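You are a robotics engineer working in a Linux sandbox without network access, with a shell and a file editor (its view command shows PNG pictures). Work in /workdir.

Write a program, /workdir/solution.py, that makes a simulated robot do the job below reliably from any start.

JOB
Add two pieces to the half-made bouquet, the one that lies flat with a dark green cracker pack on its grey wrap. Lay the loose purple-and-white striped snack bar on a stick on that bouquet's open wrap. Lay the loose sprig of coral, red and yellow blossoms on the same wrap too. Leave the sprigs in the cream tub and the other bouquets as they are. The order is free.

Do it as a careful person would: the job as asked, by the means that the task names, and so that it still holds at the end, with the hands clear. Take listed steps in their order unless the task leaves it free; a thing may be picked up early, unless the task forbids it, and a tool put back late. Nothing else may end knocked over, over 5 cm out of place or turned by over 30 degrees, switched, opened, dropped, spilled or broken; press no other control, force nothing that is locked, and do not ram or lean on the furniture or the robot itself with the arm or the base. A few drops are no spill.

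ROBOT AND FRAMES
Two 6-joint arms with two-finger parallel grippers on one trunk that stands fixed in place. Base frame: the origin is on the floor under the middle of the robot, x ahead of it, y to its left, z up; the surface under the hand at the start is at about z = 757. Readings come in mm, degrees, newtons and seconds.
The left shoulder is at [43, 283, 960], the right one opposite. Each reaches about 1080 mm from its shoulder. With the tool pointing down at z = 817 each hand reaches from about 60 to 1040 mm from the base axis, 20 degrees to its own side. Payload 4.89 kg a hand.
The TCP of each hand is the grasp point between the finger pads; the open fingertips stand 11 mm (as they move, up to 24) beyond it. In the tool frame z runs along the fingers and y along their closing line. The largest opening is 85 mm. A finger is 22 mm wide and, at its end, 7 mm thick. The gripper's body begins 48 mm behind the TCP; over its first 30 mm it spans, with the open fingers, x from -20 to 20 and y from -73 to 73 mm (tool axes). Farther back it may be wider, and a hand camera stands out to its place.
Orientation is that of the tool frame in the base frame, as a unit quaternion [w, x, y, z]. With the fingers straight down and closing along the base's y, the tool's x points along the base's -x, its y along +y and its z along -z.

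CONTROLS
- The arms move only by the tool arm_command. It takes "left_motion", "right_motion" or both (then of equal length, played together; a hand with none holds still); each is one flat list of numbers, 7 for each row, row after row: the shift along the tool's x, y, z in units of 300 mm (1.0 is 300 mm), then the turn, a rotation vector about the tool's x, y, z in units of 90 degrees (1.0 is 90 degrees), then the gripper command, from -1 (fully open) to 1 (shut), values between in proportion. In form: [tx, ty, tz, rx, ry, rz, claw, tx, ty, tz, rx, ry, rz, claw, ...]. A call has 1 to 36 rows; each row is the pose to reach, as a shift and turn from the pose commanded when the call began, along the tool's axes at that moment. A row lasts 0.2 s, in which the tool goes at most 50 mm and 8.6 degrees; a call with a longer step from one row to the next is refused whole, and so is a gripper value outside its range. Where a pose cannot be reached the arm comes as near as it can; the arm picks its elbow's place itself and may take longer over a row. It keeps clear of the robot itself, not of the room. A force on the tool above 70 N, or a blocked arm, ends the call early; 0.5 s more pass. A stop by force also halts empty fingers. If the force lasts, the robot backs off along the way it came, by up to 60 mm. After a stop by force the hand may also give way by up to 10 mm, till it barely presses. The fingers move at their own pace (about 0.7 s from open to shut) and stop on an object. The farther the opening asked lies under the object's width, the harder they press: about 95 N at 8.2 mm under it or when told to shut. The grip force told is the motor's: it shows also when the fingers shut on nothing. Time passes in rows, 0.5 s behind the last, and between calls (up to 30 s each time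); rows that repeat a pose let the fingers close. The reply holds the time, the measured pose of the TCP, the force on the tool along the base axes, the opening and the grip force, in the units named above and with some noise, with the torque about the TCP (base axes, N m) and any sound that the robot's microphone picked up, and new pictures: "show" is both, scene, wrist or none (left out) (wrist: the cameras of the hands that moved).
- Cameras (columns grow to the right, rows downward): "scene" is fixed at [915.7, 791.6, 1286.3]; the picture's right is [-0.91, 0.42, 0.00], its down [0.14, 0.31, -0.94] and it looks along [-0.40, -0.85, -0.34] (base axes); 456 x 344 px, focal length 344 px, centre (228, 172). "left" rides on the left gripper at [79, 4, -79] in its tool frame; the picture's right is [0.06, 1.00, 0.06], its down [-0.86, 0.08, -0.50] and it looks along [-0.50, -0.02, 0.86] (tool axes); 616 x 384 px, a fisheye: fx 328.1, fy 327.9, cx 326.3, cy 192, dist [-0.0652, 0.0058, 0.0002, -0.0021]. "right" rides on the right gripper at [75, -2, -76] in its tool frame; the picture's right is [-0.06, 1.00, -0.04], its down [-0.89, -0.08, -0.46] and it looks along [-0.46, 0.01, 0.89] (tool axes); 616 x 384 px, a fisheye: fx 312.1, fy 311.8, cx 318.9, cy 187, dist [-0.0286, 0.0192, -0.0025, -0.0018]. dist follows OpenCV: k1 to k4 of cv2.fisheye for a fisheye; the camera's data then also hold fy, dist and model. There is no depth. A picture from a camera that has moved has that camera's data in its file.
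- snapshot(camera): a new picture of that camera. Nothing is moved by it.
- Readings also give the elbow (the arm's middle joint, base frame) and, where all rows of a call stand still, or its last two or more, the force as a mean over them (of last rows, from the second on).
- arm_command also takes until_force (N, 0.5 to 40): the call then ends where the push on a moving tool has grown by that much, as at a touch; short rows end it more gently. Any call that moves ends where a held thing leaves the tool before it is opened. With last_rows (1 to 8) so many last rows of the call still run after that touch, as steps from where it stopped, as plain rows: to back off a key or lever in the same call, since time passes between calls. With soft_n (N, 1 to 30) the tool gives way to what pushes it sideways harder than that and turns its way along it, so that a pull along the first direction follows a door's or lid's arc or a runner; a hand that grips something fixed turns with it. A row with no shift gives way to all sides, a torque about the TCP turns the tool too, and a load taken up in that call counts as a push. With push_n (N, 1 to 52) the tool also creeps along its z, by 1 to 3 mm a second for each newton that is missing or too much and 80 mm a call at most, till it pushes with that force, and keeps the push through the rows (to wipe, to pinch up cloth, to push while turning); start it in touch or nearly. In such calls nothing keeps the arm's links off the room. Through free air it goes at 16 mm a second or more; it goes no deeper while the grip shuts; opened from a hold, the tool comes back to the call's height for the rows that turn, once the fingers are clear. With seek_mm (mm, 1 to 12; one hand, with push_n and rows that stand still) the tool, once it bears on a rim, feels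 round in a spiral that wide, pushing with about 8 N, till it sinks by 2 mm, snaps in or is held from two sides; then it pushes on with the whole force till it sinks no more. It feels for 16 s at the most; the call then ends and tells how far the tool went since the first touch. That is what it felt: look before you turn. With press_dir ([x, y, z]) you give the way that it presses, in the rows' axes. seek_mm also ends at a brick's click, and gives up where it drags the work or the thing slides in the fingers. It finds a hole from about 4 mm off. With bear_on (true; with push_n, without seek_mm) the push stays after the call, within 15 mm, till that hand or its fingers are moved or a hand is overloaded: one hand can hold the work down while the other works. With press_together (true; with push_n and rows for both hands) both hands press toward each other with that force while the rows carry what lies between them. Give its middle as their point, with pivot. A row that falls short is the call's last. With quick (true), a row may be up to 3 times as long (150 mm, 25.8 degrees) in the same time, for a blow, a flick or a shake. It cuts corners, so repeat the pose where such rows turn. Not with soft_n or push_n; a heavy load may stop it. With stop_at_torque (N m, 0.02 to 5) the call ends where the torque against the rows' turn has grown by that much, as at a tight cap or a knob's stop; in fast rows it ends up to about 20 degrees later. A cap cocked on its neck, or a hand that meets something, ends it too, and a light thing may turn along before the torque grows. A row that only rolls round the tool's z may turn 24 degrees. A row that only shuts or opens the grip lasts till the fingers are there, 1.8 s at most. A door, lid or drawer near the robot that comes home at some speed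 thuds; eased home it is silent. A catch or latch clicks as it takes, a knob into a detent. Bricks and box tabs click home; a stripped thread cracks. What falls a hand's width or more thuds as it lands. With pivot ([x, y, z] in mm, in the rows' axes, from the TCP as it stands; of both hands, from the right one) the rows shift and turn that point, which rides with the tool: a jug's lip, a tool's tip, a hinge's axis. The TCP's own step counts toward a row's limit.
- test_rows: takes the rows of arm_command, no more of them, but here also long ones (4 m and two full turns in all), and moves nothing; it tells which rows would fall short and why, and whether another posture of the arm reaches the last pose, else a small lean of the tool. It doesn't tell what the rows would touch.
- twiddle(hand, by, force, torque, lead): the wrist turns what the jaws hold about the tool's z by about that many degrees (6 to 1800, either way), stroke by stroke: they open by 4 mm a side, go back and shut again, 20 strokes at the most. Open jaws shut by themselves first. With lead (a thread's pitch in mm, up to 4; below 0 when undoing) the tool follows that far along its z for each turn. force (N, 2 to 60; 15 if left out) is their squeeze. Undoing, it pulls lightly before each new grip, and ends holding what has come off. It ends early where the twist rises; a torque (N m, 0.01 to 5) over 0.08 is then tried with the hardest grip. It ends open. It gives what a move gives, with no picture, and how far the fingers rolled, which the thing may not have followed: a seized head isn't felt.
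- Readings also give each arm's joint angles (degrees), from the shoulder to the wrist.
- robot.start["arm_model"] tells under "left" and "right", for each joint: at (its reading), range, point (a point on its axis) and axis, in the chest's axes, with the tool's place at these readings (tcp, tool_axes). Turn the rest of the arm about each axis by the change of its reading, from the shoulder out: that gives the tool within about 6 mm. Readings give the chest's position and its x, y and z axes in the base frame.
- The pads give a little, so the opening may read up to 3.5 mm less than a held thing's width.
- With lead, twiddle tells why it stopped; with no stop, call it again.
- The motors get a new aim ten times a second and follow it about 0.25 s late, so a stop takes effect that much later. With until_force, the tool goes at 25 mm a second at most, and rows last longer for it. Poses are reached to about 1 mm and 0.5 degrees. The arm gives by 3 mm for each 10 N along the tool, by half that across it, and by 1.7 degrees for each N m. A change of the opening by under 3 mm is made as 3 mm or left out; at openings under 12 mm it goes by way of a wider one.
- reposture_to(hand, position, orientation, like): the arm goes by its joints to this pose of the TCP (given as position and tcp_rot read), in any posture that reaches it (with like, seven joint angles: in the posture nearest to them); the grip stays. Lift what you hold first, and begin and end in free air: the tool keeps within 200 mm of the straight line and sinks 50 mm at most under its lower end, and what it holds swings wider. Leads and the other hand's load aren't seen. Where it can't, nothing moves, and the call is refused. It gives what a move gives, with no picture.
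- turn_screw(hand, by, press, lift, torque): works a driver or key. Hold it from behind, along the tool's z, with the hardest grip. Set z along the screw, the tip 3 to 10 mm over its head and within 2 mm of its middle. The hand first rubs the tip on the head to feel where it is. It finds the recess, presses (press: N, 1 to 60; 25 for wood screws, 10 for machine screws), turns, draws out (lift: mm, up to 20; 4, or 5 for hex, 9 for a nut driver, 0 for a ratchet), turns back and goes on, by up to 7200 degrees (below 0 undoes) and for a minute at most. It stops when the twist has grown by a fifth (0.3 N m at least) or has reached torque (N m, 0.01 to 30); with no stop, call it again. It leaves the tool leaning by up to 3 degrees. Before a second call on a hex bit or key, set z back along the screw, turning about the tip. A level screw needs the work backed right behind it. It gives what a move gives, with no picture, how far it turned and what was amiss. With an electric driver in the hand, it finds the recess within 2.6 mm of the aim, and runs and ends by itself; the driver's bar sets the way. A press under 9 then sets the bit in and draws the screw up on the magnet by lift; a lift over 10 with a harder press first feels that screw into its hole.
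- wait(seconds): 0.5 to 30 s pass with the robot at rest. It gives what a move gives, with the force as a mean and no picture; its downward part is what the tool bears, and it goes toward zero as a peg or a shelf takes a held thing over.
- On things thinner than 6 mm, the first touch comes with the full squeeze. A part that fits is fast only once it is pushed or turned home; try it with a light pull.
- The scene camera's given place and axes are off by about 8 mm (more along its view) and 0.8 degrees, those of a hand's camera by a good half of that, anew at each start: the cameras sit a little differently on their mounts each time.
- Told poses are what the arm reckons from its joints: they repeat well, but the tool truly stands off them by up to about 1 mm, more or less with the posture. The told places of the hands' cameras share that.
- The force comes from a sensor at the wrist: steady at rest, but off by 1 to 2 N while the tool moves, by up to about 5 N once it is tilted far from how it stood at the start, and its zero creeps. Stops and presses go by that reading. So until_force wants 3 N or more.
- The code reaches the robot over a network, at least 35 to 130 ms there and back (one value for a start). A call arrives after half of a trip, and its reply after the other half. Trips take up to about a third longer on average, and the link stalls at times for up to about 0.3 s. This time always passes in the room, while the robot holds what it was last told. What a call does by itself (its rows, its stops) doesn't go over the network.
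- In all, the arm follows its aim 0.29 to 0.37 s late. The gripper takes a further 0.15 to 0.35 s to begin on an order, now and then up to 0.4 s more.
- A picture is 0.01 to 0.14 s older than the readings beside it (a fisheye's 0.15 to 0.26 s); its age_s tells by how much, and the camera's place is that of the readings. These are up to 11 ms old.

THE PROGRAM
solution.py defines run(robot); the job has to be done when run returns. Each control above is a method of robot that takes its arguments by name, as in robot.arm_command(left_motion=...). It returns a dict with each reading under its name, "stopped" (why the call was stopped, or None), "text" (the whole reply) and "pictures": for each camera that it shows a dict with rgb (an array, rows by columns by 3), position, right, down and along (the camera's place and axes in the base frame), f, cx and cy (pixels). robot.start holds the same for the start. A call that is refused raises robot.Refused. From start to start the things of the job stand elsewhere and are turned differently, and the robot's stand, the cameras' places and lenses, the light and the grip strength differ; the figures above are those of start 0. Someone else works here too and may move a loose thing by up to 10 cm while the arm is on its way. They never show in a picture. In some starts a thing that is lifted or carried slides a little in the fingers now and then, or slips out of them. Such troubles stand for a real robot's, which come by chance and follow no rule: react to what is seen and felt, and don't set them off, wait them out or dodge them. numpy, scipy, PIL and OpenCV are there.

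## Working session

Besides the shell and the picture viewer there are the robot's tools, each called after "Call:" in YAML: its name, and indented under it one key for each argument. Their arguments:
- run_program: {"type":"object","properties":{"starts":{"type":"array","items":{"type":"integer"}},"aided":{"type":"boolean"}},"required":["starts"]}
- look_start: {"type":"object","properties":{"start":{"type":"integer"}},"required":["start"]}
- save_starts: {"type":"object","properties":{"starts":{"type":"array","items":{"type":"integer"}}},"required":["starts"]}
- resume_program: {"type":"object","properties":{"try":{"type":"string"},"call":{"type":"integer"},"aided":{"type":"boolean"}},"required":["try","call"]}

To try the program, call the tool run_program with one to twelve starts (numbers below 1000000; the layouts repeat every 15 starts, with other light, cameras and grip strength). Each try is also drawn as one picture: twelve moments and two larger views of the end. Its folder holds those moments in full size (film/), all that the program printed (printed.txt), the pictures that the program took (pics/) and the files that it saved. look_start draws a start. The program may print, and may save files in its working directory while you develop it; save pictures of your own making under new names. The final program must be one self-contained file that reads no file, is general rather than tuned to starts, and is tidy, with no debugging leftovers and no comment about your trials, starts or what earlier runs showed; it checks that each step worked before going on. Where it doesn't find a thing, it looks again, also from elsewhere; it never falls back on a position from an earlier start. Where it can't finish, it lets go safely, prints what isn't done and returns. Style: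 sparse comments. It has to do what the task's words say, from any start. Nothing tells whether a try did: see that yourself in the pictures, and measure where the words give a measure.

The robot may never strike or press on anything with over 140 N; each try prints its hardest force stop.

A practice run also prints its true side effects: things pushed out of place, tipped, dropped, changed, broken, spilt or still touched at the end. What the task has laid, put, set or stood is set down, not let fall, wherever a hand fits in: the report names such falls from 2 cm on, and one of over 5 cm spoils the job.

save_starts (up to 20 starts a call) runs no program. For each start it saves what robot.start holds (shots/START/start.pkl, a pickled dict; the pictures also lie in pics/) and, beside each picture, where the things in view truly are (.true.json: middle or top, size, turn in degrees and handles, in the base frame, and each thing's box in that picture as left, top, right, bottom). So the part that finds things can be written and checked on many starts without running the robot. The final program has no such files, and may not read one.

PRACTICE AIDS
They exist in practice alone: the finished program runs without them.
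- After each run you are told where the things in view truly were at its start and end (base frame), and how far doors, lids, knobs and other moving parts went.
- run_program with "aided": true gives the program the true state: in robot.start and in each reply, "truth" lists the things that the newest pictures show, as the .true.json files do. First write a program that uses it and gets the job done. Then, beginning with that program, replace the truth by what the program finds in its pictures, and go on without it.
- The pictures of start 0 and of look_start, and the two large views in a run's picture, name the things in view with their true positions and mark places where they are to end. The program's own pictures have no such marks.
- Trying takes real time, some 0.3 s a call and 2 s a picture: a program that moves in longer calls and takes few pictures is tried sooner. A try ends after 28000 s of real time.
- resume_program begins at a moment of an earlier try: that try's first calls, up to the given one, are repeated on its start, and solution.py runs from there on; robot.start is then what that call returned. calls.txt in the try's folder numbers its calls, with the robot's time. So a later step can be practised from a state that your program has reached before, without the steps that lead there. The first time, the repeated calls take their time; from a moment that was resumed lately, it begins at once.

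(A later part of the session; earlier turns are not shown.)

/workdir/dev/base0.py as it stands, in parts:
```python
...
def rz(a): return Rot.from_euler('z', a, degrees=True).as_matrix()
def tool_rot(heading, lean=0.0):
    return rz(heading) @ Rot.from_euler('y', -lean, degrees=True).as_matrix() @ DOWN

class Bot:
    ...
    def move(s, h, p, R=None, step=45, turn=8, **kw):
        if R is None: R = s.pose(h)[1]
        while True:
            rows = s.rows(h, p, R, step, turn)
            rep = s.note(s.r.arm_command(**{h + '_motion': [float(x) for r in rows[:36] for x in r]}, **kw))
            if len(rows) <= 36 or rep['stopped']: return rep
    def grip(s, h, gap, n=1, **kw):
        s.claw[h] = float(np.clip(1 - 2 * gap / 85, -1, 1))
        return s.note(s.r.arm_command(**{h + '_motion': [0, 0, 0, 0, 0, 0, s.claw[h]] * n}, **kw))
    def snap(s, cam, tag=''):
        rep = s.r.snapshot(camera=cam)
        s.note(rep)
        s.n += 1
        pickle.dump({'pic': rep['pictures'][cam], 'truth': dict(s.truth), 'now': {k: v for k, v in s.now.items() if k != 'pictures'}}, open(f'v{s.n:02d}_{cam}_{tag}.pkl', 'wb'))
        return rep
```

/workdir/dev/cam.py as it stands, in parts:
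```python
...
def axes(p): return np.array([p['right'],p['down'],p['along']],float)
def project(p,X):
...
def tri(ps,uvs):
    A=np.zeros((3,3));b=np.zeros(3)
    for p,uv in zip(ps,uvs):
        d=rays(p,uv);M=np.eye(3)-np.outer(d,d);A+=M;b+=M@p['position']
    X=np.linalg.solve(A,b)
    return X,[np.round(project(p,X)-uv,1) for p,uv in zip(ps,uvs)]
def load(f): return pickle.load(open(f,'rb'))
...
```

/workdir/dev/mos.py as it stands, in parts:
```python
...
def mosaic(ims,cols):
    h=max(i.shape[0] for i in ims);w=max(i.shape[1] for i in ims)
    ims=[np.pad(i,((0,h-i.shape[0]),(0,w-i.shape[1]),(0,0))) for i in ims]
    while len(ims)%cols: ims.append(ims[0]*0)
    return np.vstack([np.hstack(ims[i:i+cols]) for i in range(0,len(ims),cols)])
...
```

View /workdir/t.png

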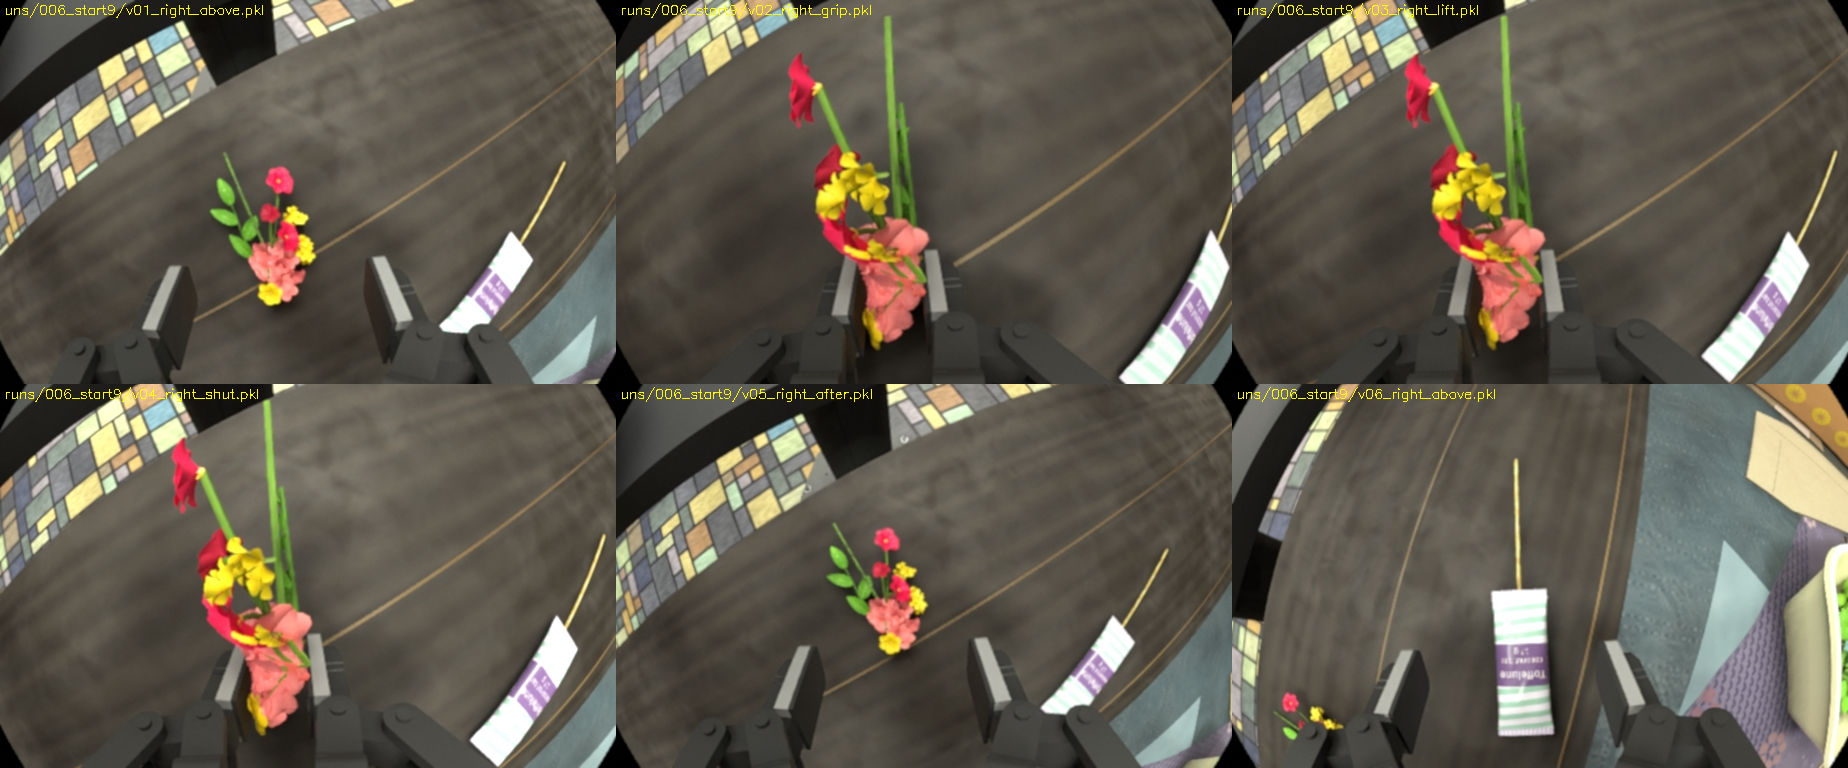

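```bash
cd /workdir; cat > dev/ex4.py <<'E'
def outer(h, l): return tool_rot(h, l) @ rz(180)
def ext(g): return 24 - (57 - np.sqrt(57**2 - (g / 2 - 5.5)**2))
def run(robot):
    b = Bot(robot)
    SP, BAR = 'coral blossom sprig', 'coconut bar on a stick'
    bar = b.truth[BAR]; bq = b.truth['half-made bouquet']
    z0 = bar['foot_top_z'][0]; S = bq['size'][2] / 338
    b.move('left', [400, 550, 1100], tool_rot(0, 0))
    b.move('right', [500, -100, 1000], tool_rot(-90, 0))
    def st(n): t = b.truth[n]; return t['centre'], t['yaw'], t['tilt']
    tests = [(SP, (-42, -14), 0, 30, 52, 3), (SP, (-30, -13), 30, 30, 60, 3), (SP, (30, -18), 0, 30, 30, 12), (SP, (-30, -13), -22, 30, 60, 3), (SP, (42, 19), 23, 30, 16, 0.5), (BAR, (0, 50), -90, 35, 50, 2.5)]
    for name, xy, dh, lean, gap, clear in tests:
        print('==', name, xy, dh, lean)
        for k in range(3):
            t = b.truth[name]
            g = np.array(t['centre']) + rz(t['yaw']) @ [xy[0] * S, xy[1] * S, 0]; hd = t['yaw'] + dh
            R = outer(hd, lean); L = np.radians(lean)
            p = g - rz(hd) @ [6, 0, 0]; p[2] = z0 + clear + 23.5 * np.cos(L) + 11 * np.sin(L)
            b.claw['right'] = 1 - 2 * gap / 85
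            b.move('right', p + [0, 0, 60], R); b.move('right', p + [0, 0, 30], R)
            rep = b.move('right', p, R, step=15)
            if np.linalg.norm(np.subtract(b.truth[name]['centre'], t['centre'])) < 10: break
            print('moved'); b.move('right', p + [0, 0, 60], R)
        print('down', st(name), rep['right_position'][2] - z0, rep['right_wrist_force']); b.snap('right', 'down')
        while gap > 0:
            gap -= 3.5
            if gap < 12: gap = 0
            rep = b.grip('right', gap)
            print(round(gap, 1), rep['right_finger_gap'], rep['right_finger_force'], rep['clock'], st(name))
            if rep['right_finger_force'] > 8 or (name == SP and st(name)[2] > 60): break
        rep = b.move('right', p + [0, 0, 30], R, step=15); print('lift', rep['right_finger_gap'], rep['right_finger_force'], rep['stopped'], st(name))
        b.snap('right', 'lift')
        if rep['right_finger_force'] > 5:
            rep = b.grip('right', 0); print('shut', rep['right_finger_gap'], rep['right_finger_force'], st(name))
        b.move('right', p, R, step=10)
        b.grip('right', rep['right_finger_gap'] + 20)
        rep = b.move('right', p + [0, 0, 60], R); print('after', st(name))
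E
cat dev/base0.py dev/ex4.py > solution.py
```

```text
(no output)
```

Call:
run_program:
  starts: [9]
  aided: true

```text
start 9: the program ran to its end; ended at 86 s after 76 calls; force stops 0; side effects: none; picture: runs/007_start9/film.png
truly, at the start (base frame, mm): coconut bar on a stick middle [515.0, 134.0, 778.0], turned -158.0 degrees; half-made bouquet middle [1050.0, 67.0, 793.0], turned -22.0 degrees; coral blossom sprig middle [400.0, -62.0, 784.0], turned 159.0 degrees; orange carrying handle middle [610.0, -214.0, 842.0], turned to -0.0 degrees (shut 0.0, open 95.0); craft case lid middle [600.0, -211.0, 830.0], turned to -0.0 degrees (shut 0.0, open 112.0); orange clasp middle [545.0, -195.0, 814.0], turned to -0.0 degrees (shut 0.0, open 80.0); craft case middle [598.0, -210.0, 796.0], turned -106.0 degrees; torn carton flap middle [772.0, 472.0, 771.0], turned -87.0 degrees; cream film offcut middle [724.0, -251.0, 770.0], its own corners [[715.0, -235.0, 770.0], [723.0, -269.0, 770.0], [732.0, -267.0, 770.0], [724.0, -233.0, 770.0]], 100% lying open; pink film offcut middle [719.0, -211.0, 770.0], its own corners [[711.0, -204.0, 770.0], [716.0, -221.0, 770.0], [727.0, -219.0, 770.0], [723.0, -201.0, 770.0]], 100% lying open; card trimming middle [737.0, -264.0, 772.0], turned 85.0 degrees; beige film offcut middle [712.0, -178.0, 770.0], its own corners [[701.0, -165.0, 770.0], [709.0, -195.0, 770.0], [722.0, -192.0, 770.0], [715.0, -161.0, 770.0]], 100% lying open; card trimming middle [739.0, -239.0, 772.0], turned -9.0 degrees; card trimming middle [734.0, -214.0, 772.0], turned -16.0 degrees; piece of cardboard middle [850.0, 388.0, 771.0], turned -84.0 degrees; card trimming middle [750.0, -263.0, 772.0], turned 63.0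 degrees
truly, at the end (base frame, mm): coconut bar on a stick middle [515.0, 135.0, 778.0], turned -158.0 degrees; half-made bouquet middle [1050.0, 67.0, 793.0], turned -22.0 degrees; coral blossom sprig middle [408.0, 14.0, 780.0], turned 11.0 degrees; craft case lid middle [600.0, -211.0, 830.0], turned to -0.0 degrees (shut 0.0, open 112.0); orange carrying handle middle [610.0, -214.0, 842.0], turned to -0.0 degrees (shut 0.0, open 95.0); card trimming middle [721.0, -151.0, 772.0], turned 73.0 degrees; craft case middle [598.0, -210.0, 796.0], turned -106.0 degrees; card trimming middle [739.0, -136.0, 772.0], turned 37.0 degrees; beige film offcut middle [712.0, -178.0, 770.0], its own corners [[701.0, -165.0, 770.0], [709.0, -195.0, 770.0], [722.0, -192.0, 770.0], [715.0, -161.0, 770.0]], 100% lying open; card trimming middle [751.0, -160.0, 772.0], turned -45.0 degrees; card trimming middle [739.0, -176.0, 772.0], turned -14.0 degrees; green film offcut middle [754.0, -167.0, 770.0], its own corners [[733.0, -150.0, 771.0], [748.0, -193.0, 770.0], [775.0, -185.0, 771.0], [760.0, -140.0, 770.0]], 100% lying open; lobed leaf sprig middle [879.0, 134.0, 827.0], turned 9.0 degrees; cream flower tub middle [868.0, 186.0, 818.0], turned -65.0 degrees; white blossom sprig middle [857.0, 218.0, 810.0], turned 59.0 degrees; pink film offcut middle [719.0, -211.0, 770.0], its own corners [[711.0, -204.0, 770.0], [716.0, -221.0, 770.0], [727.0, -219.0, 770.0], [723.0, -201.0, 770.0]], 100% lying open
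truly, parts that move: orange carrying handle turns from 0 (shut) to 95 (open) degrees: -0 at the start, -0 to -0 on the way, -0 at the end; craft case lid turns from 0 (shut) to 112 (open) degrees: -0 at the start, -0 to -0 on the way, -0 at the end; orange clasp turns from 0 (shut) to 80 (open) degrees: -0 at the start, -0 to -0 on the way, -0 at the end
== coral blossom sprig (-42, -14) 0 30
down ([400.0, -62.0, 784.0], 161.0, 13) 28.700000000000045 [-0.6, 0.0, 0.2]
48.5 48.3 0.1 11.4 ([400.0, -60.0, 785.0], 162.0, 10)
45.0 45.1 0.0 12.9 ([400.0, -59.0, 784.0], 163.0, 13)
41.5 41.3 0.0 14.3 ([398.0, -55.0, 784.0], 160.0, 13)
38.0 38.3 0.1 15.8 ([395.0, -52.0, 787.0], 154.0, 21)
34.5 35.1 0.2 17.7 ([393.0, -54.0, 796.0], 154.0, 37)
31.0 31.3 0.0 19.4 ([391.0, -60.0, 796.0], 162.0, 54)
27.5 28.4 0.0 21.3 ([434.0, 12.0, 787.0], 55.0, 155)
lift 28.4 0.1 None ([440.0, 8.0, 780.0], 53.0, 173)
after ([440.0, 8.0, 780.0], 53.0, 173)
== coral blossom sprig (-30, -13) 30 30
down ([440.0, 9.0, 779.0], 53.0, 173) 35.60000000000002 [-4.0, 2.1, 18.0]
56.5 57.5 7.7 32.0 ([440.0, 9.0, 779.0], 53.0, 174)
lift 56.4 0.1 None ([442.0, 8.0, 780.0], 53.0, 170)
after ([442.0, 8.0, 780.0], 52.0, 170)
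== coral blossom sprig (30, -18) 0 30
down ([442.0, 9.0, 780.0], 52.0, 169) 43.89999999999998 [-1.2, 0.7, 15.0]
26.5 26.7 2.3 42.6 ([442.0, 9.0, 780.0], 52.0, 169)
lift 26.5 0.1 None ([442.0, 8.0, 780.0], 53.0, 170)
after ([436.0, 14.0, 780.0], 50.0, 170)
== coral blossom sprig (-30, -13) -22 30
down ([436.0, 14.0, 780.0], 50.0, 170) 81.60000000000002 [-0.5, 0.4, -0.3]
56.5 56.4 0.1 52.7 ([436.0, 14.0, 780.0], 50.0, 170)
lift 56.4 0.0 None ([436.0, 14.0, 780.0], 50.0, 170)
after ([436.0, 14.0, 780.0], 50.0, 170)
== coral blossom sprig (42, 19) 23 30
moved
down ([408.0, 14.0, 780.0], 11.0, 170) 76.60000000000002 [-0.4, -0.1, -0.1]
12.5 11.9 0.0 66.1 ([408.0, 14.0, 780.0], 11.0, 170)
lift 11.9 0.0 None ([408.0, 14.0, 780.0], 11.0, 170)
after ([408.0, 14.0, 780.0], 11.0, 170)
== coconut bar on a stick (0, 50) -90 35
down ([515.0, 134.0, 778.0], -158.0, 0) 27.899999999999977 [0.0, -0.3, 0.4]
46.5 47.2 0.1 75.8 ([515.0, 134.0, 778.0], -158.0, 0)
43.0 43.2 0.1 77.3 ([515.0, 134.0, 778.0], -158.0, 0)
39.5 40.0 0.8 78.7 ([515.0, 134.0, 778.0], -158.0, 1)
36.0 40.0 31.4 80.0 ([515.0, 134.0, 778.0], -158.0, 1)
lift 40.0 31.9 None ([515.0, 135.0, 809.0], -158.0, 1)
shut 40.0 62.2 ([515.0, 135.0, 808.0], -158.0, 1)
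after ([515.0, 135.0, 778.0], -158.0, 0)
```

```bash
cd /workdir; cat > dev/ex5.py <<'E'
def outer(h, l): return tool_rot(h, l) @ rz(180)
def run(robot):
    b = Bot(robot)
    SP, BAR = 'coral blossom sprig', 'coconut bar on a stick'
    bar = b.truth[BAR]; bq = b.truth['half-made bouquet']
    z0 = bar['foot_top_z'][0]; S = bq['size'][2] / 338
    key = int(np.argmin([abs(robot.start['left_position'][0] - x) for x in (654.5, 577.3, 587.5, 644.0)]))
    b.move('left', [400, 550, 1100], tool_rot(0, 0))
    b.move('right', [500, -100, 1000], tool_rot(-30, 0))
    def st(n): t = b.truth[n]; return t['centre'], t['yaw'], t['tilt']
    if key == 0 and RING:
        c = np.array(b.truth[SP]['centre'])
        for hd in (-110, -65, -20, 25, 70, 115, 160):
            R = tool_rot(hd, 25)
            b.move('right', c + rz(hd) @ [-15, 0, 32], R); b.snap('right', 'ring')
        b.move('right', [450, -60, 950], tool_rot(40, 0))
    for name, xy, dh, lean, gap, clear in TESTS[key]:
        print('==', name, xy, dh, lean)
        t = b.truth[name]
        if t['tilt'] > 30: break
        g = np.array(t['centre']) + rz(t['yaw']) @ [xy[0] * S, xy[1] * S, 0]; hd = t['yaw'] + dh
        R = outer(hd, lean); L = np.radians(lean)
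        p = g - rz(hd) @ [23.5 * np.sin(L) - 11 * np.cos(L) * np.sign(L), 0, 0]; p[2] = z0 + clear + 23.5 * np.cos(L) + 11 * abs(np.sin(L))
        b.claw['right'] = 1 - 2 * gap / 85
        b.move('right', p + [0, 0, 60], R); b.move('right', p + [0, 0, 30], R)
        rep = b.move('right', p, R, step=15)
        print('down', st(name), round(rep['right_position'][2] - z0, 1), rep['right_wrist_force']); b.snap('right', 'down')
        while gap > 0:
            gap -= 3.5
            if gap < 12: gap = 0
            rep = b.grip('right', gap)
            print(round(gap, 1), rep['right_finger_gap'], rep['right_finger_force'], rep['clock'], st(name))
            if rep['right_finger_force'] > 8 or (name == SP and st(name)[2] > 35): break
        rep = b.move('right', p + [0, 0, 30], R, step=15); print('lift', rep['right_finger_gap'], rep['right_finger_force'], rep['stopped'], st(name))
        b.snap('right', 'lift')
        if rep['right_finger_force'] > 5:
            rep = b.grip('right', 0, n=15); print('shut', rep['right_finger_gap'], rep['right_finger_force'], st(name))
        b.move('right', p, R, step=10)
        b.grip('right', rep['right_finger_gap'] + 15)
        rep = b.move('right', p + [0, 0, 60], R); print('after', st(name))
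SP = 'coral blossom sprig'
E
cat dev/base0.py dev/ex5.py > solution.py; cat >> solution.py <<'E'
RING = True
TESTS = [[(SP, (46, 21), 23, -30, 20, 0.3)], [(SP, (27, -18), 0, 30, 32, 12)], [(SP, (-34, -15), 28, 30, 62, 2)], [(SP, (-30, -12), -25, 30, 62, 2)]]
E
```

```text
(no output)
```

Call:
run_program:
  starts: [9,24,39,54]
  aided: true

```text
start 9: the program ran to its end; ended at 40 s after 30 calls; force stops 0; side effects: none; picture: runs/008_start9/film.png
truly, at the start (base frame, mm): coconut bar on a stick middle [515.0, 134.0, 778.0], turned -158.0 degrees; half-made bouquet middle [1050.0, 67.0, 793.0], turned -22.0 degrees; coral blossom sprig middle [400.0, -62.0, 784.0], turned 159.0 degrees; orange carrying handle middle [610.0, -214.0, 842.0], turned to -0.0 degrees (shut 0.0, open 95.0); craft case lid middle [600.0, -211.0, 830.0], turned to -0.0 degrees (shut 0.0, open 112.0); orange clasp middle [545.0, -195.0, 814.0], turned to -0.0 degrees (shut 0.0, open 80.0); craft case middle [598.0, -210.0, 796.0], turned -106.0 degrees; torn carton flap middle [772.0, 472.0, 771.0], turned -87.0 degrees; cream film offcut middle [724.0, -251.0, 770.0], its own corners [[715.0, -235.0, 770.0], [723.0, -269.0, 770.0], [732.0, -267.0, 770.0], [724.0, -233.0, 770.0]], 100% lying open; pink film offcut middle [719.0, -211.0, 770.0], its own corners [[711.0, -204.0, 770.0], [716.0, -221.0, 770.0], [727.0, -219.0, 770.0], [723.0, -201.0, 770.0]], 100% lying open; card trimming middle [737.0, -264.0, 772.0], turned 85.0 degrees; beige film offcut middle [712.0, -178.0, 770.0], its own corners [[701.0, -165.0, 770.0], [709.0, -195.0, 770.0], [722.0, -192.0, 770.0], [715.0, -161.0, 770.0]], 100% lying open; card trimming middle [739.0, -239.0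, 772.0], turned -9.0 degrees; card trimming middle [734.0, -214.0, 772.0], turned -16.0 degrees; piece of cardboard middle [850.0, 388.0, 771.0], turned -84.0 degrees; card trimming middle [750.0, -263.0, 772.0], turned 63.0 degrees
truly, at the end (base frame, mm): coconut bar on a stick middle [515.0, 134.0, 778.0], turned -158.0 degrees; half-made bouquet middle [1050.0, 67.0, 793.0], turned -22.0 degrees; coral blossom sprig middle [401.0, -67.0, 784.0], turned 153.0 degrees; orange clasp middle [545.0, -195.0, 814.0], turned to -0.0 degrees (shut 0.0, open 80.0); craft case lid middle [600.0, -211.0, 830.0], turned to -0.0 degrees (shut 0.0, open 112.0); craft case middle [598.0, -210.0, 796.0], turned -106.0 degrees; orange carrying handle middle [610.0, -214.0, 842.0], turned to -0.0 degrees (shut 0.0, open 95.0); beige film offcut middle [712.0, -178.0, 770.0], its own corners [[701.0, -165.0, 770.0], [709.0, -195.0, 770.0], [722.0, -192.0, 770.0], [715.0, -161.0, 770.0]], 100% lying open; card trimming middle [721.0, -151.0, 772.0], turned 73.0 degrees; card trimming middle [739.0, -136.0, 772.0], turned 37.0 degrees; pink film offcut middle [719.0, -211.0, 770.0], its own corners [[711.0, -204.0, 770.0], [716.0, -221.0, 770.0], [727.0, -219.0, 770.0], [723.0, -201.0, 770.0]], 100% lying open; card trimming middle [739.0, -176.0, 772.0], turned -14.0 degrees; card trimming middle [734.0, -214.0, 772.0], turned -16.0 degrees; card trimming middle [751.0, -160.0, 772.0], turned -45.0 degrees; green film offcut middle [754.0, -167.0, 770.0], its own corners [[733.0, -150.0, 771.0], [748.0, -193.0, 770.0], [775.0, -185.0, 771.0], [760.0, -140.0, 770.0]], 100% lying open; cream film offcut middle [724.0, -251.0, 770.0], its own corners [[715.0, -235.0, 770.0], [723.0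, -269.0, 770.0], [732.0, -267.0, 770.0], [724.0, -233.0, 770.0]], 100% lying open
truly, parts that move: orange carrying handle turns from 0 (shut) to 95 (open) degrees: -0 at the start, -0 to -0 on the way, -0 at the end; craft case lid turns from 0 (shut) to 112 (open) degrees: -0 at the start, -0 to -0 on the way, -0 at the end; orange clasp turns from 0 (shut) to 80 (open) degrees: -0 at the start, -0 to -0 on the way, -0 at the end
== coral blossom sprig (46, 21) 23 -30
down ([399.0, -61.0, 790.0], 159.0, 11) 32.9 [-2.4, 5.4, 17.2]
16.5 14.3 0.3 28.1 ([400.0, -62.0, 785.0], 158.0, 10)
13.0 12.4 0.3 29.4 ([401.0, -64.0, 785.0], 157.0, 11)
0 0.0 51.5 30.6 ([401.0, -65.0, 784.0], 156.0, 13)
lift 0.0 51.1 None ([401.0, -65.0, 784.0], 156.0, 13)
shut 0.0 51.0 ([401.0, -65.0, 784.0], 156.0, 13)
after ([401.0, -67.0, 784.0], 153.0, 13)

start 24: the program ran to its end; ended at 24 s after 18 calls; force stops 0; side effects: none; picture: runs/008_start24/film.png
truly, at the start (base frame, mm): coconut bar on a stick middle [515.0, 134.0, 778.0], turned -158.0 degrees; half-made bouquet middle [1050.0, 67.0, 793.0], turned -22.0 degrees; coral blossom sprig middle [399.0, -61.0, 784.0], turned 159.0 degrees; orange carrying handle middle [610.0, -214.0, 842.0], turned to -0.0 degrees (shut 0.0, open 95.0); craft case lid middle [600.0, -211.0, 830.0], turned to -0.0 degrees (shut 0.0, open 112.0); orange clasp middle [545.0, -195.0, 814.0], turned to -0.0 degrees (shut 0.0, open 80.0); craft case middle [598.0, -210.0, 796.0], turned -106.0 degrees; beige film offcut middle [712.0, -178.0, 770.0], its own corners [[701.0, -165.0, 770.0], [709.0, -195.0, 770.0], [722.0, -192.0, 770.0], [715.0, -161.0, 770.0]], 100% lying open; card trimming middle [721.0, -151.0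, 772.0], turned 73.0 degrees; pink film offcut middle [719.0, -211.0, 770.0], its own corners [[711.0, -204.0, 770.0], [716.0, -221.0, 770.0], [727.0, -219.0, 770.0], [723.0, -201.0, 770.0]], 100% lying open; card trimming middle [734.0, -214.0, 772.0], turned -16.0 degrees; card trimming middle [739.0, -136.0, 772.0], turned 37.0 degrees; cream film offcut middle [724.0, -251.0, 770.0], its own corners [[715.0, -235.0, 770.0], [723.0, -269.0, 770.0], [732.0, -267.0, 770.0], [724.0, -233.0, 770.0]], 100% lying open; card trimming middle [745.0, -191.0, 773.0], turned 1.0 degrees; card trimming middle [751.0, -160.0, 772.0], turned -45.0 degrees; green film offcut middle [754.0, -167.0, 770.0], its own corners [[733.0, -150.0, 771.0], [748.0, -193.0, 770.0], [775.0, -185.0, 771.0], [760.0, -140.0, 770.0]], 100% lying open
truly, at the end (base frame, mm): coconut bar on a stick middle [515.0, 134.0, 778.0], turned -158.0 degrees; half-made bouquet middle [1050.0, 67.0, 793.0], turned -22.0 degrees; coral blossom sprig middle [412.0, -71.0, 784.0], turned 152.0 degrees; orange clasp middle [545.0, -195.0, 814.0], turned to -0.0 degrees (shut 0.0, open 80.0); craft case lid middle [600.0, -211.0, 830.0], turned to -0.0 degrees (shut 0.0, open 112.0); orange carrying handle middle [610.0, -214.0, 842.0], turned to -0.0 degrees (shut 0.0, open 95.0); craft case middle [598.0, -210.0, 796.0], turned -106.0 degrees; card trimming middle [721.0, -151.0, 772.0], turned 73.0 degrees; beige film offcut middle [712.0, -178.0, 770.0], its own corners [[701.0, -165.0, 770.0], [709.0, -195.0, 770.0], [722.0, -192.0, 770.0], [715.0, -161.0, 770.0]], 100% lying open; card trimming middle [739.0, -136.0, 772.0], turned 37.0 degrees; pink film offcut middle [719.0, -211.0, 770.0], its own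 corners [[711.0, -204.0, 770.0], [716.0, -221.0, 770.0], [727.0, -219.0, 770.0], [723.0, -201.0, 770.0]], 100% lying open; card trimming middle [751.0, -160.0, 772.0], turned -45.0 degrees; green film offcut middle [754.0, -167.0, 770.0], its own corners [[733.0, -150.0, 771.0], [748.0, -193.0, 770.0], [775.0, -185.0, 771.0], [760.0, -140.0, 770.0]], 100% lying open; card trimming middle [734.0, -214.0, 772.0], turned -16.0 degrees; card trimming middle [745.0, -191.0, 773.0], turned 1.0 degrees; cream film offcut middle [724.0, -251.0, 770.0], its own corners [[715.0, -235.0, 770.0], [723.0, -269.0, 770.0], [732.0, -267.0, 770.0], [724.0, -233.0, 770.0]], 100% lying open
truly, parts that move: orange carrying handle turns from 0 (shut) to 95 (open) degrees: -0 at the start, -0 to -0 on the way, -0 at the end; craft case lid turns from 0 (shut) to 112 (open) degrees: -0 at the start, -0 to -0 on the way, -0 at the end; orange clasp turns from 0 (shut) to 80 (open) degrees: -0 at the start, -0 to -0 on the way, -0 at the end
== coral blossom sprig (27, -18) 0 30
down ([399.0, -60.0, 788.0], 159.0, 13) 45.6 [-10.7, 1.7, 25.5]
28.5 29.3 0.4 8.6 ([402.0, -62.0, 787.0], 151.0, 20)
25.0 25.8 1.1 9.7 ([403.0, -62.0, 787.0], 151.0, 20)
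21.5 22.4 0.4 11.0 ([403.0, -62.0, 787.0], 151.0, 20)
18.0 18.6 1.3 12.3 ([403.0, -62.0, 788.0], 152.0, 21)
14.5 15.2 0.6 13.6 ([404.0, -62.0, 788.0], 152.0, 21)
0 0.0 56.8 14.9 ([412.0, -70.0, 784.0], 151.0, 15)
lift 0.0 56.9 None ([412.0, -71.0, 784.0], 152.0, 13)
shut 0.0 56.7 ([412.0, -71.0, 784.0], 152.0, 13)
after ([412.0, -71.0, 784.0], 152.0, 13)

start 39: the program ran to its end; ended at 25 s after 16 calls; force stops 0; side effects: none; picture: runs/008_start39/film.png
truly, at the start (base frame, mm): coconut bar on a stick middle [515.0, 134.0, 778.0], turned -158.0 degrees; half-made bouquet middle [1050.0, 67.0, 793.0], turned -22.0 degrees; coral blossom sprig middle [400.0, -62.0, 784.0], turned 158.0 degrees; orange carrying handle middle [610.0, -214.0, 842.0], turned to -0.0 degrees (shut 0.0, open 95.0); craft case lid middle [600.0, -211.0, 830.0], turned to -0.0 degrees (shut 0.0, open 112.0); orange clasp middle [545.0, -195.0, 814.0], turned to -0.0 degrees (shut 0.0, open 80.0); craft case middle [598.0, -210.0, 796.0], turned -106.0 degrees; beige film offcut middle [712.0, -178.0, 770.0], its own corners [[701.0, -165.0, 770.0], [709.0, -195.0, 770.0], [722.0, -192.0, 770.0], [715.0, -161.0, 770.0]], 100% lying open; pink film offcut middle [719.0, -211.0, 770.0], its own corners [[711.0, -204.0, 770.0], [716.0, -221.0, 770.0], [727.0, -219.0, 770.0], [723.0, -201.0, 770.0]], 100% lying open; cream film offcut middle [724.0, -251.0, 770.0], its own corners [[715.0, -235.0, 770.0], [723.0, -269.0, 770.0], [732.0, -267.0, 770.0], [724.0, -233.0, 770.0]], 100% lying open; card trimming middle [721.0, -151.0, 772.0], turned 73.0 degrees; card trimming middle [737.0, -264.0, 772.0], turned 85.0 degrees; card trimming middle [745.0, -191.0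, 773.0], turned 1.0 degrees; card trimming middle [739.0, -136.0, 772.0], turned 37.0 degrees; green film offcut middle [754.0, -167.0, 770.0], its own corners [[733.0, -150.0, 771.0], [748.0, -193.0, 770.0], [775.0, -185.0, 771.0], [760.0, -140.0, 770.0]], 100% lying open; card trimming middle [751.0, -160.0, 772.0], turned -45.0 degrees
truly, at the end (base frame, mm): coconut bar on a stick middle [515.0, 134.0, 778.0], turned -158.0 degrees; half-made bouquet middle [1050.0, 67.0, 793.0], turned -22.0 degrees; coral blossom sprig middle [382.0, -80.0, 784.0], turned 176.0 degrees; orange clasp middle [545.0, -195.0, 814.0], turned to -0.0 degrees (shut 0.0, open 80.0); craft case lid middle [600.0, -211.0, 830.0], turned to -0.0 degrees (shut 0.0, open 112.0); orange carrying handle middle [610.0, -214.0, 842.0], turned to -0.0 degrees (shut 0.0, open 95.0); craft case middle [598.0, -210.0, 796.0], turned -106.0 degrees; card trimming middle [721.0, -151.0, 772.0], turned 73.0 degrees; beige film offcut middle [712.0, -178.0, 770.0], its own corners [[701.0, -165.0, 770.0], [709.0, -195.0, 770.0], [722.0, -192.0, 770.0], [715.0, -161.0, 770.0]], 100% lying open; card trimming middle [739.0, -136.0, 772.0], turned 37.0 degrees; pink film offcut middle [719.0, -211.0, 770.0], its own corners [[711.0, -204.0, 770.0], [716.0, -221.0, 770.0], [727.0, -219.0, 770.0], [723.0, -201.0, 770.0]], 100% lying open; card trimming middle [751.0, -160.0, 772.0], turned -45.0 degrees; green film offcut middle [754.0, -167.0, 770.0], its own corners [[733.0, -150.0, 771.0], [748.0, -193.0, 770.0], [775.0, -185.0, 771.0], [760.0, -140.0, 770.0]], 100% lying open; card trimming middle [745.0, -191.0, 773.0], turned 1.0 degrees; cream film offcut middle [724.0, -251.0, 770.0], its own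 corners [[715.0, -235.0, 770.0], [723.0, -269.0, 770.0], [732.0, -267.0, 770.0], [724.0, -233.0, 770.0]], 100% lying open; card trimming middle [737.0, -264.0, 772.0], turned 85.0 degrees
truly, parts that move: orange carrying handle turns from 0 (shut) to 95 (open) degrees: -0 at the start, -0 to -0 on the way, -0 at the end; craft case lid turns from 0 (shut) to 112 (open) degrees: -0 at the start, -0 to -0 on the way, -0 at the end; orange clasp turns from 0 (shut) to 80 (open) degrees: -0 at the start, -0 to -0 on the way, -0 at the end
== coral blossom sprig (-34, -15) 28 30
down ([400.0, -62.0, 784.0], 158.0, 13) 28.2 [0.9, -0.4, 0.9]
58.5 58.1 0.0 9.6 ([400.0, -62.0, 784.0], 158.0, 13)
55.0 55.2 0.0 11.0 ([400.0, -62.0, 784.0], 158.0, 13)
51.5 51.1 0.2 12.5 ([395.0, -64.0, 788.0], 156.0, 13)
48.0 48.5 1.5 14.0 ([394.0, -63.0, 788.0], 157.0, 16)
44.5 44.4 0.2 19.7 ([394.0, -56.0, 808.0], 147.0, 42)
lift 44.4 0.0 None ([394.0, -56.0, 838.0], 147.0, 42)
after ([382.0, -80.0, 784.0], 176.0, 13)

start 54: the program ran to its end; ended at 21 s after 16 calls; force stops 0; side effects: none; picture: runs/008_start54/film.png
truly, at the start (base frame, mm): coconut bar on a stick middle [515.0, 134.0, 778.0], turned -158.0 degrees; half-made bouquet middle [1050.0, 67.0, 793.0], turned -22.0 degrees; coral blossom sprig middle [400.0, -62.0, 784.0], turned 159.0 degrees; orange carrying handle middle [610.0, -214.0, 842.0], turned to -0.0 degrees (shut 0.0, open 95.0); craft case lid middle [600.0, -211.0, 830.0], turned to -0.0 degrees (shut 0.0, open 112.0); orange clasp middle [545.0, -195.0, 814.0], turned to -0.0 degrees (shut 0.0, open 80.0); craft case middle [598.0, -210.0, 796.0], turned -106.0 degrees; torn carton flap middle [772.0, 472.0, 771.0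], turned -87.0 degrees; piece of cardboard middle [850.0, 388.0, 771.0], turned -84.0 degrees; cream film offcut middle [724.0, -251.0, 770.0], its own corners [[715.0, -235.0, 770.0], [723.0, -269.0, 770.0], [732.0, -267.0, 770.0], [724.0, -233.0, 770.0]], 100% lying open; card trimming middle [737.0, -264.0, 772.0], turned 85.0 degrees; pink film offcut middle [719.0, -211.0, 770.0], its own corners [[711.0, -204.0, 770.0], [716.0, -221.0, 770.0], [727.0, -219.0, 770.0], [723.0, -201.0, 770.0]], 100% lying open; card trimming middle [739.0, -239.0, 772.0], turned -9.0 degrees; card trimming middle [734.0, -214.0, 772.0], turned -16.0 degrees; card trimming middle [750.0, -263.0, 772.0], turned 63.0 degrees; beige film offcut middle [712.0, -178.0, 770.0], its own corners [[701.0, -165.0, 770.0], [709.0, -195.0, 770.0], [722.0, -192.0, 770.0], [715.0, -161.0, 770.0]], 100% lying open
truly, at the end (base frame, mm): coconut bar on a stick middle [515.0, 134.0, 778.0], turned -158.0 degrees; half-made bouquet middle [1050.0, 67.0, 793.0], turned -22.0 degrees; coral blossom sprig middle [395.0, -48.0, 784.0], turned 162.0 degrees; craft case lid middle [600.0, -211.0, 830.0], turned to -0.0 degrees (shut 0.0, open 112.0); orange carrying handle middle [610.0, -214.0, 842.0], turned to -0.0 degrees (shut 0.0, open 95.0); craft case middle [598.0, -210.0, 796.0], turned -106.0 degrees; card trimming middle [721.0, -151.0, 772.0], turned 73.0 degrees; beige film offcut middle [712.0, -178.0, 770.0], its own corners [[701.0, -165.0, 770.0], [709.0, -195.0, 770.0], [722.0, -192.0, 770.0], [715.0, -161.0, 770.0]], 100% lying open; card trimming middle [739.0, -136.0, 772.0], turned 37.0 degrees; pink film offcut middle [719.0, -211.0, 770.0], its own corners [[711.0, -204.0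, 770.0], [716.0, -221.0, 770.0], [727.0, -219.0, 770.0], [723.0, -201.0, 770.0]], 100% lying open; card trimming middle [739.0, -176.0, 772.0], turned -14.0 degrees; card trimming middle [751.0, -160.0, 772.0], turned -45.0 degrees; green film offcut middle [754.0, -167.0, 770.0], its own corners [[733.0, -150.0, 771.0], [748.0, -193.0, 770.0], [775.0, -185.0, 771.0], [760.0, -140.0, 770.0]], 100% lying open; card trimming middle [734.0, -214.0, 772.0], turned -16.0 degrees; card trimming middle [745.0, -191.0, 773.0], turned 1.0 degrees; cream film offcut middle [724.0, -251.0, 770.0], its own corners [[715.0, -235.0, 770.0], [723.0, -269.0, 770.0], [732.0, -267.0, 770.0], [724.0, -233.0, 770.0]], 100% lying open
truly, parts that move: orange carrying handle turns from 0 (shut) to 95 (open) degrees: -0 at the start, -0 to -0 on the way, -0 at the end; craft case lid turns from 0 (shut) to 112 (open) degrees: -0 at the start, -0 to -0 on the way, -0 at the end; orange clasp turns from 0 (shut) to 80 (open) degrees: -0 at the start, -0 to -0 on the way, -0 at the end
== coral blossom sprig (-30, -12) -25 30
down ([398.0, -61.0, 786.0], 162.0, 24) 28.9 [1.0, -0.4, 2.8]
58.5 59.2 2.8 9.7 ([399.0, -61.0, 786.0], 162.0, 24)
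55.0 56.3 4.1 10.8 ([399.0, -60.0, 786.0], 162.0, 24)
51.5 52.4 3.6 12.2 ([401.0, -58.0, 785.0], 162.0, 24)
48.0 49.5 4.6 13.5 ([401.0, -58.0, 786.0], 162.0, 24)
44.5 46.9 10.0 15.5 ([402.0, -56.0, 786.0], 158.0, 36)
lift 53.9 0.2 stopped in row 2 (right hand): the held thing left the tool; the commanded pose is now the measured one ([397.0, -50.0, 784.0], 158.0, 13)
after ([395.0, -48.0, 784.0], 162.0, 13)
```

```bash
cd /workdir; cat > dev/t2.py <<'E'
from cam import *; from mos import mosaic; import glob
ims=[]
for f in sorted(glob.glob('../runs/008_start9/v*ring.pkl'))+[glob.glob(f'../runs/008_start{s}/v*down.pkl')[0] for s in (9,24,39,54)]+glob.glob('../runs/008_start39/v*lift.pkl'):
    d=load(f);u,v=project(d['pic'],d['truth']['coral blossom sprig']['centre']).astype(int)
    im=np.pad(d['pic']['rgb'],((200,200),(200,200),(0,0)))[v+200-130:v+200+130,u+200-150:u+200+150,::-1]
    ims.append(cv2.resize(im,None,fx=1.5,fy=1.5,interpolation=cv2.INTER_CUBIC))
cv2.imwrite('../t.png',mosaic(ims,4))
E
cd dev; python3 t2.py
```

```text
(no output)
```

View /workdir/t.png

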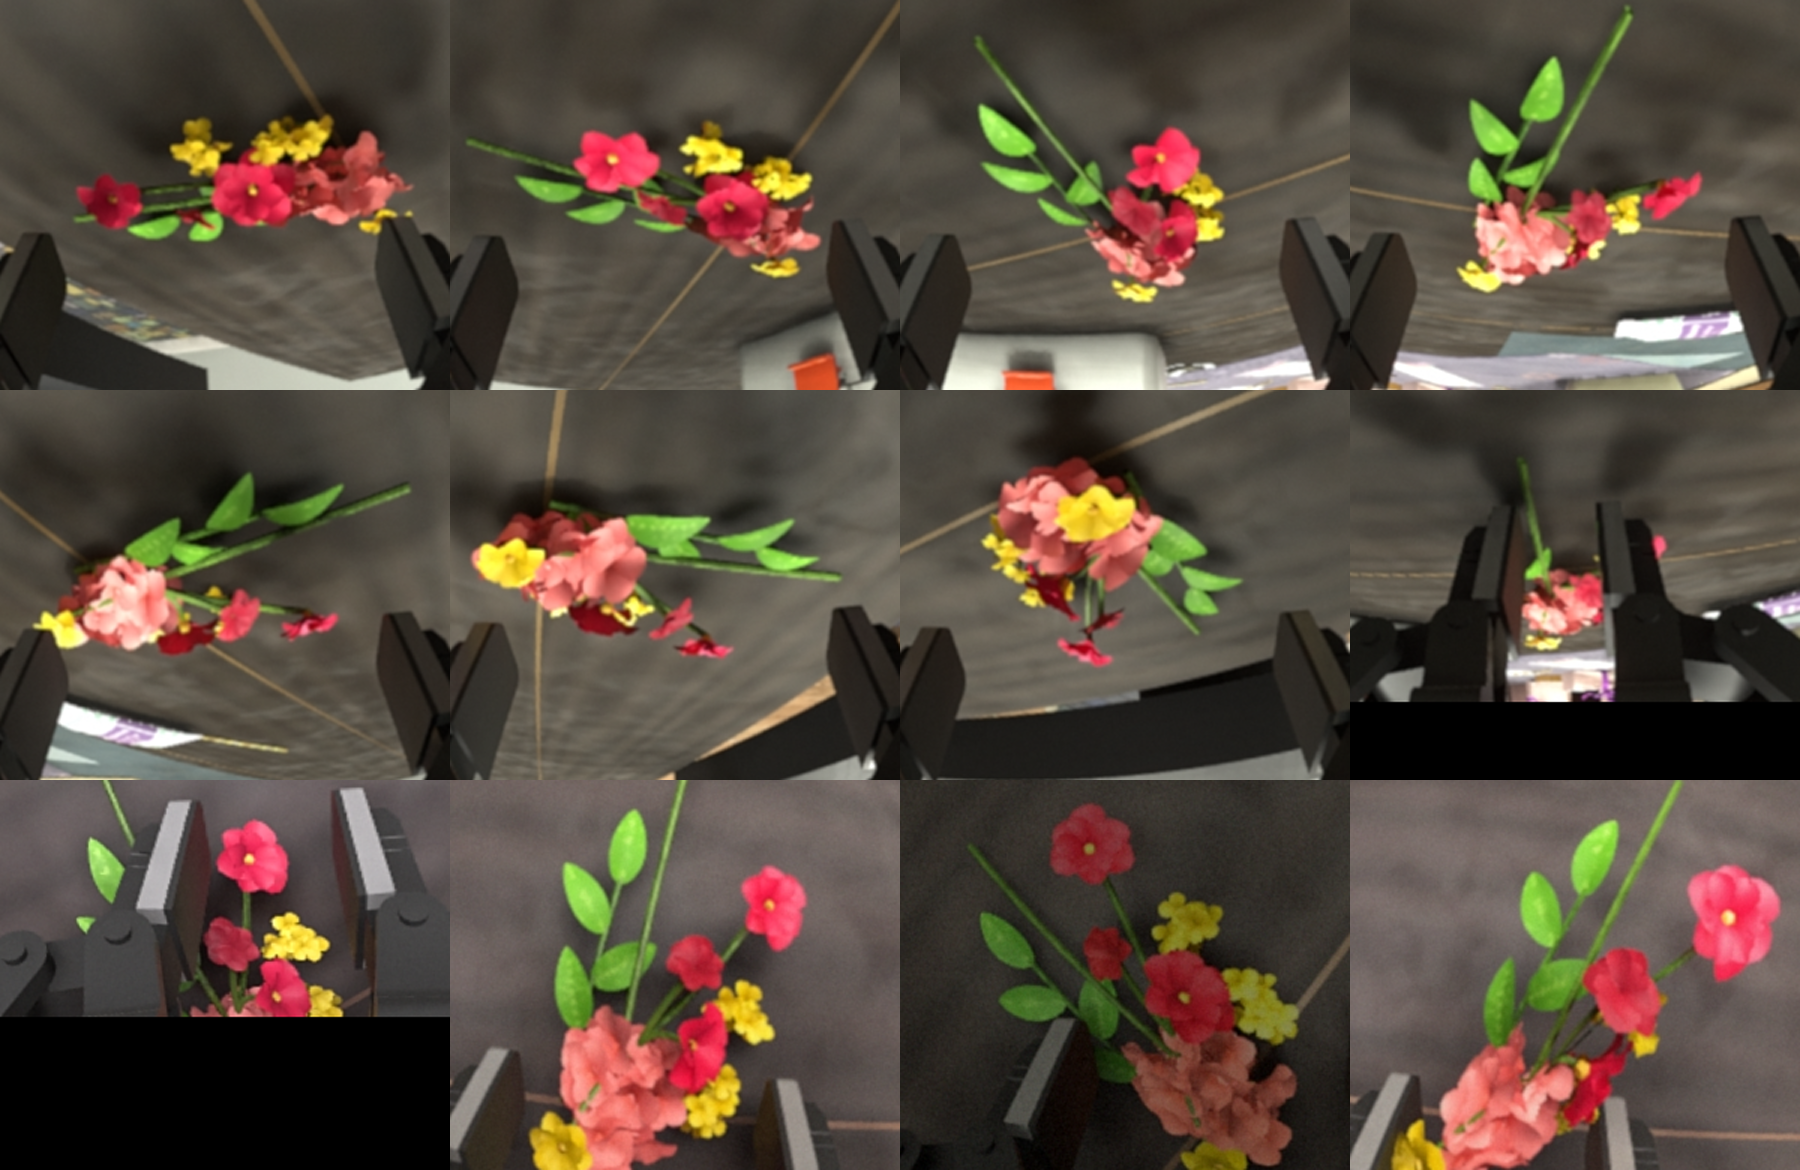

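```bash
cd /workdir/dev; cat > t3.py <<'E'
from cam import *; from mos import mosaic; import glob
from scipy.optimize import least_squares
from scipy.spatial.transform import Rotation as Rot
from base0 import rz
D=[load(f) for f in sorted(glob.glob('../runs/008_start9/v*ring.pkl'))]+[load('../runs/006_start9/v01_right_above.pkl')]
c=np.array([400,-62,770.]);Rs=rz(159)
K={'stem':{0:(77,219),1:(18,143),2:(78,39),3:(278,8),4:(409,99),5:(388,187),6:(297,243)},
'red':{0:(113,200),1:(165,161),2:(260,158),4:(307,235),5:(253,258)},
'ytip':{1:(325,267),2:(235,291),3:(128,277),4:(62,240),5:(60,173),6:(195,120)},
'midred':{0:(252,190),1:(279,205),2:(272,235)},'yA':{0:(200,148),1:(262,152),2:(302,188),3:(275,213)},'yB':{0:(290,140),1:(332,178),2:(310,226)},
'l1':{1:(66,178),2:(80,104),3:(204,57),4:(343,95),5:(362,172),6:(314,224)},'l2':{1:(116,215),2:(82,164),3:(120,100),4:(251,83),5:(344,130),6:(342,191)},'l3':{1:(185,224),2:(138,199),3:(124,158),4:(179,128),5:(260,129)}}
off=[project(d['pic'],d['truth']['coral blossom sprig']['centre']).astype(int)-[150,130] for d in D]
def adj(x):
    out=[]
    for d in D:
        p=dict(d['pic']);A=axes(p);p['position']=p['position']+x[:3]@A
        A=Rot.from_rotvec(x[3:],degrees=True).as_matrix()@A;p['right'],p['down'],p['along']=A;out.append(p)
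    return out
def res(x,show=False):
    P=adj(x);r=[x[:3]/3,x[3:]/.3]
    for n,o in K.items():
        uv=[off[i]+(np.array(v)+.5)/1.5-.5 for i,v in o.items()]
        X,_=tri([P[i] for i in o],uv);e=np.concatenate([project(P[i],X)-u for i,u in zip(o,uv)]);r.append(e)
        if show: print(n,np.round((X-c)@Rs,1),np.round(np.abs(e).max(),1))
    return np.concatenate(r)
x=least_squares(res,np.zeros(6),loss='soft_l1').x;print(x.round(2));res(x,True)
P=adj(x)
g=np.stack(np.meshgrid(np.arange(-65,65,.8),np.arange(-45,45,.8),np.arange(0,45,.8),indexing='ij'),-1)
X=g@Rs.T+c;keep=np.ones(g.shape[:3],int)*0;col=np.zeros(g.shape)
for p in P:
    im=p['rgb'].astype(int);mx=im.max(2);m=((mx-im.min(2))>0.3*mx)&(mx-im.min(2)>22)|(mx>190)
    m=cv2.dilate(m.astype(np.uint8),np.ones((2,2)))
    uv=np.clip(np.round(project(p,X)).astype(int),0,[615,383]);keep+=m[uv[...,1],uv[...,0]];col+=p['rgb'][uv[...,1],uv[...,0]]/len(P)
keep=keep==len(P);pts=g[keep];cols=col[keep];np.save('sprig_pts.npy',pts);print(len(pts),pts.min(0),pts.max(0))
ims=[]
for a,b,d,s in((0,1,2,1),(0,2,1,-1),(1,2,0,1),(1,2,0,-1)):
    im=np.zeros((400 if b==1 else 400,560,3),np.uint8)
    im[::40]=60;im[:,::40]=60;im[200]=120;im[:,280]=120
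    for i in np.argsort(s*pts[:,d]): cv2.circle(im,(int(280+4*pts[i,a]),int(200-4*pts[i,b])),2,cols[i][::-1].tolist(),-1)
    ims.append(im)
cv2.imwrite('../t.png',mosaic(ims,2))
E
python3 t3.py
```

```text
[ 3.02 -0.02 -0.5  -0.33  0.12  0.19]
stem [51.8 28.4  4.3] 2.4
red [ 26.6 -12.3  21. ] 1.8
ytip [-46.1  -2.1  25. ] 2.2
midred [ -9.2 -15.5  21.3] 2.4
yA [  3.1 -22.8  13. ] 3.8
yB [-18.2 -27.9  15.1] 1.9
l1 [32.8 31.8  6.4] 4.3
l2 [10.1 38.8  7.5] 2.4
l3 [-8.1 25.4  8.7] 2.0
68064 [-64.2 -45.    0. ] [51.8 43.8 31.2]
```

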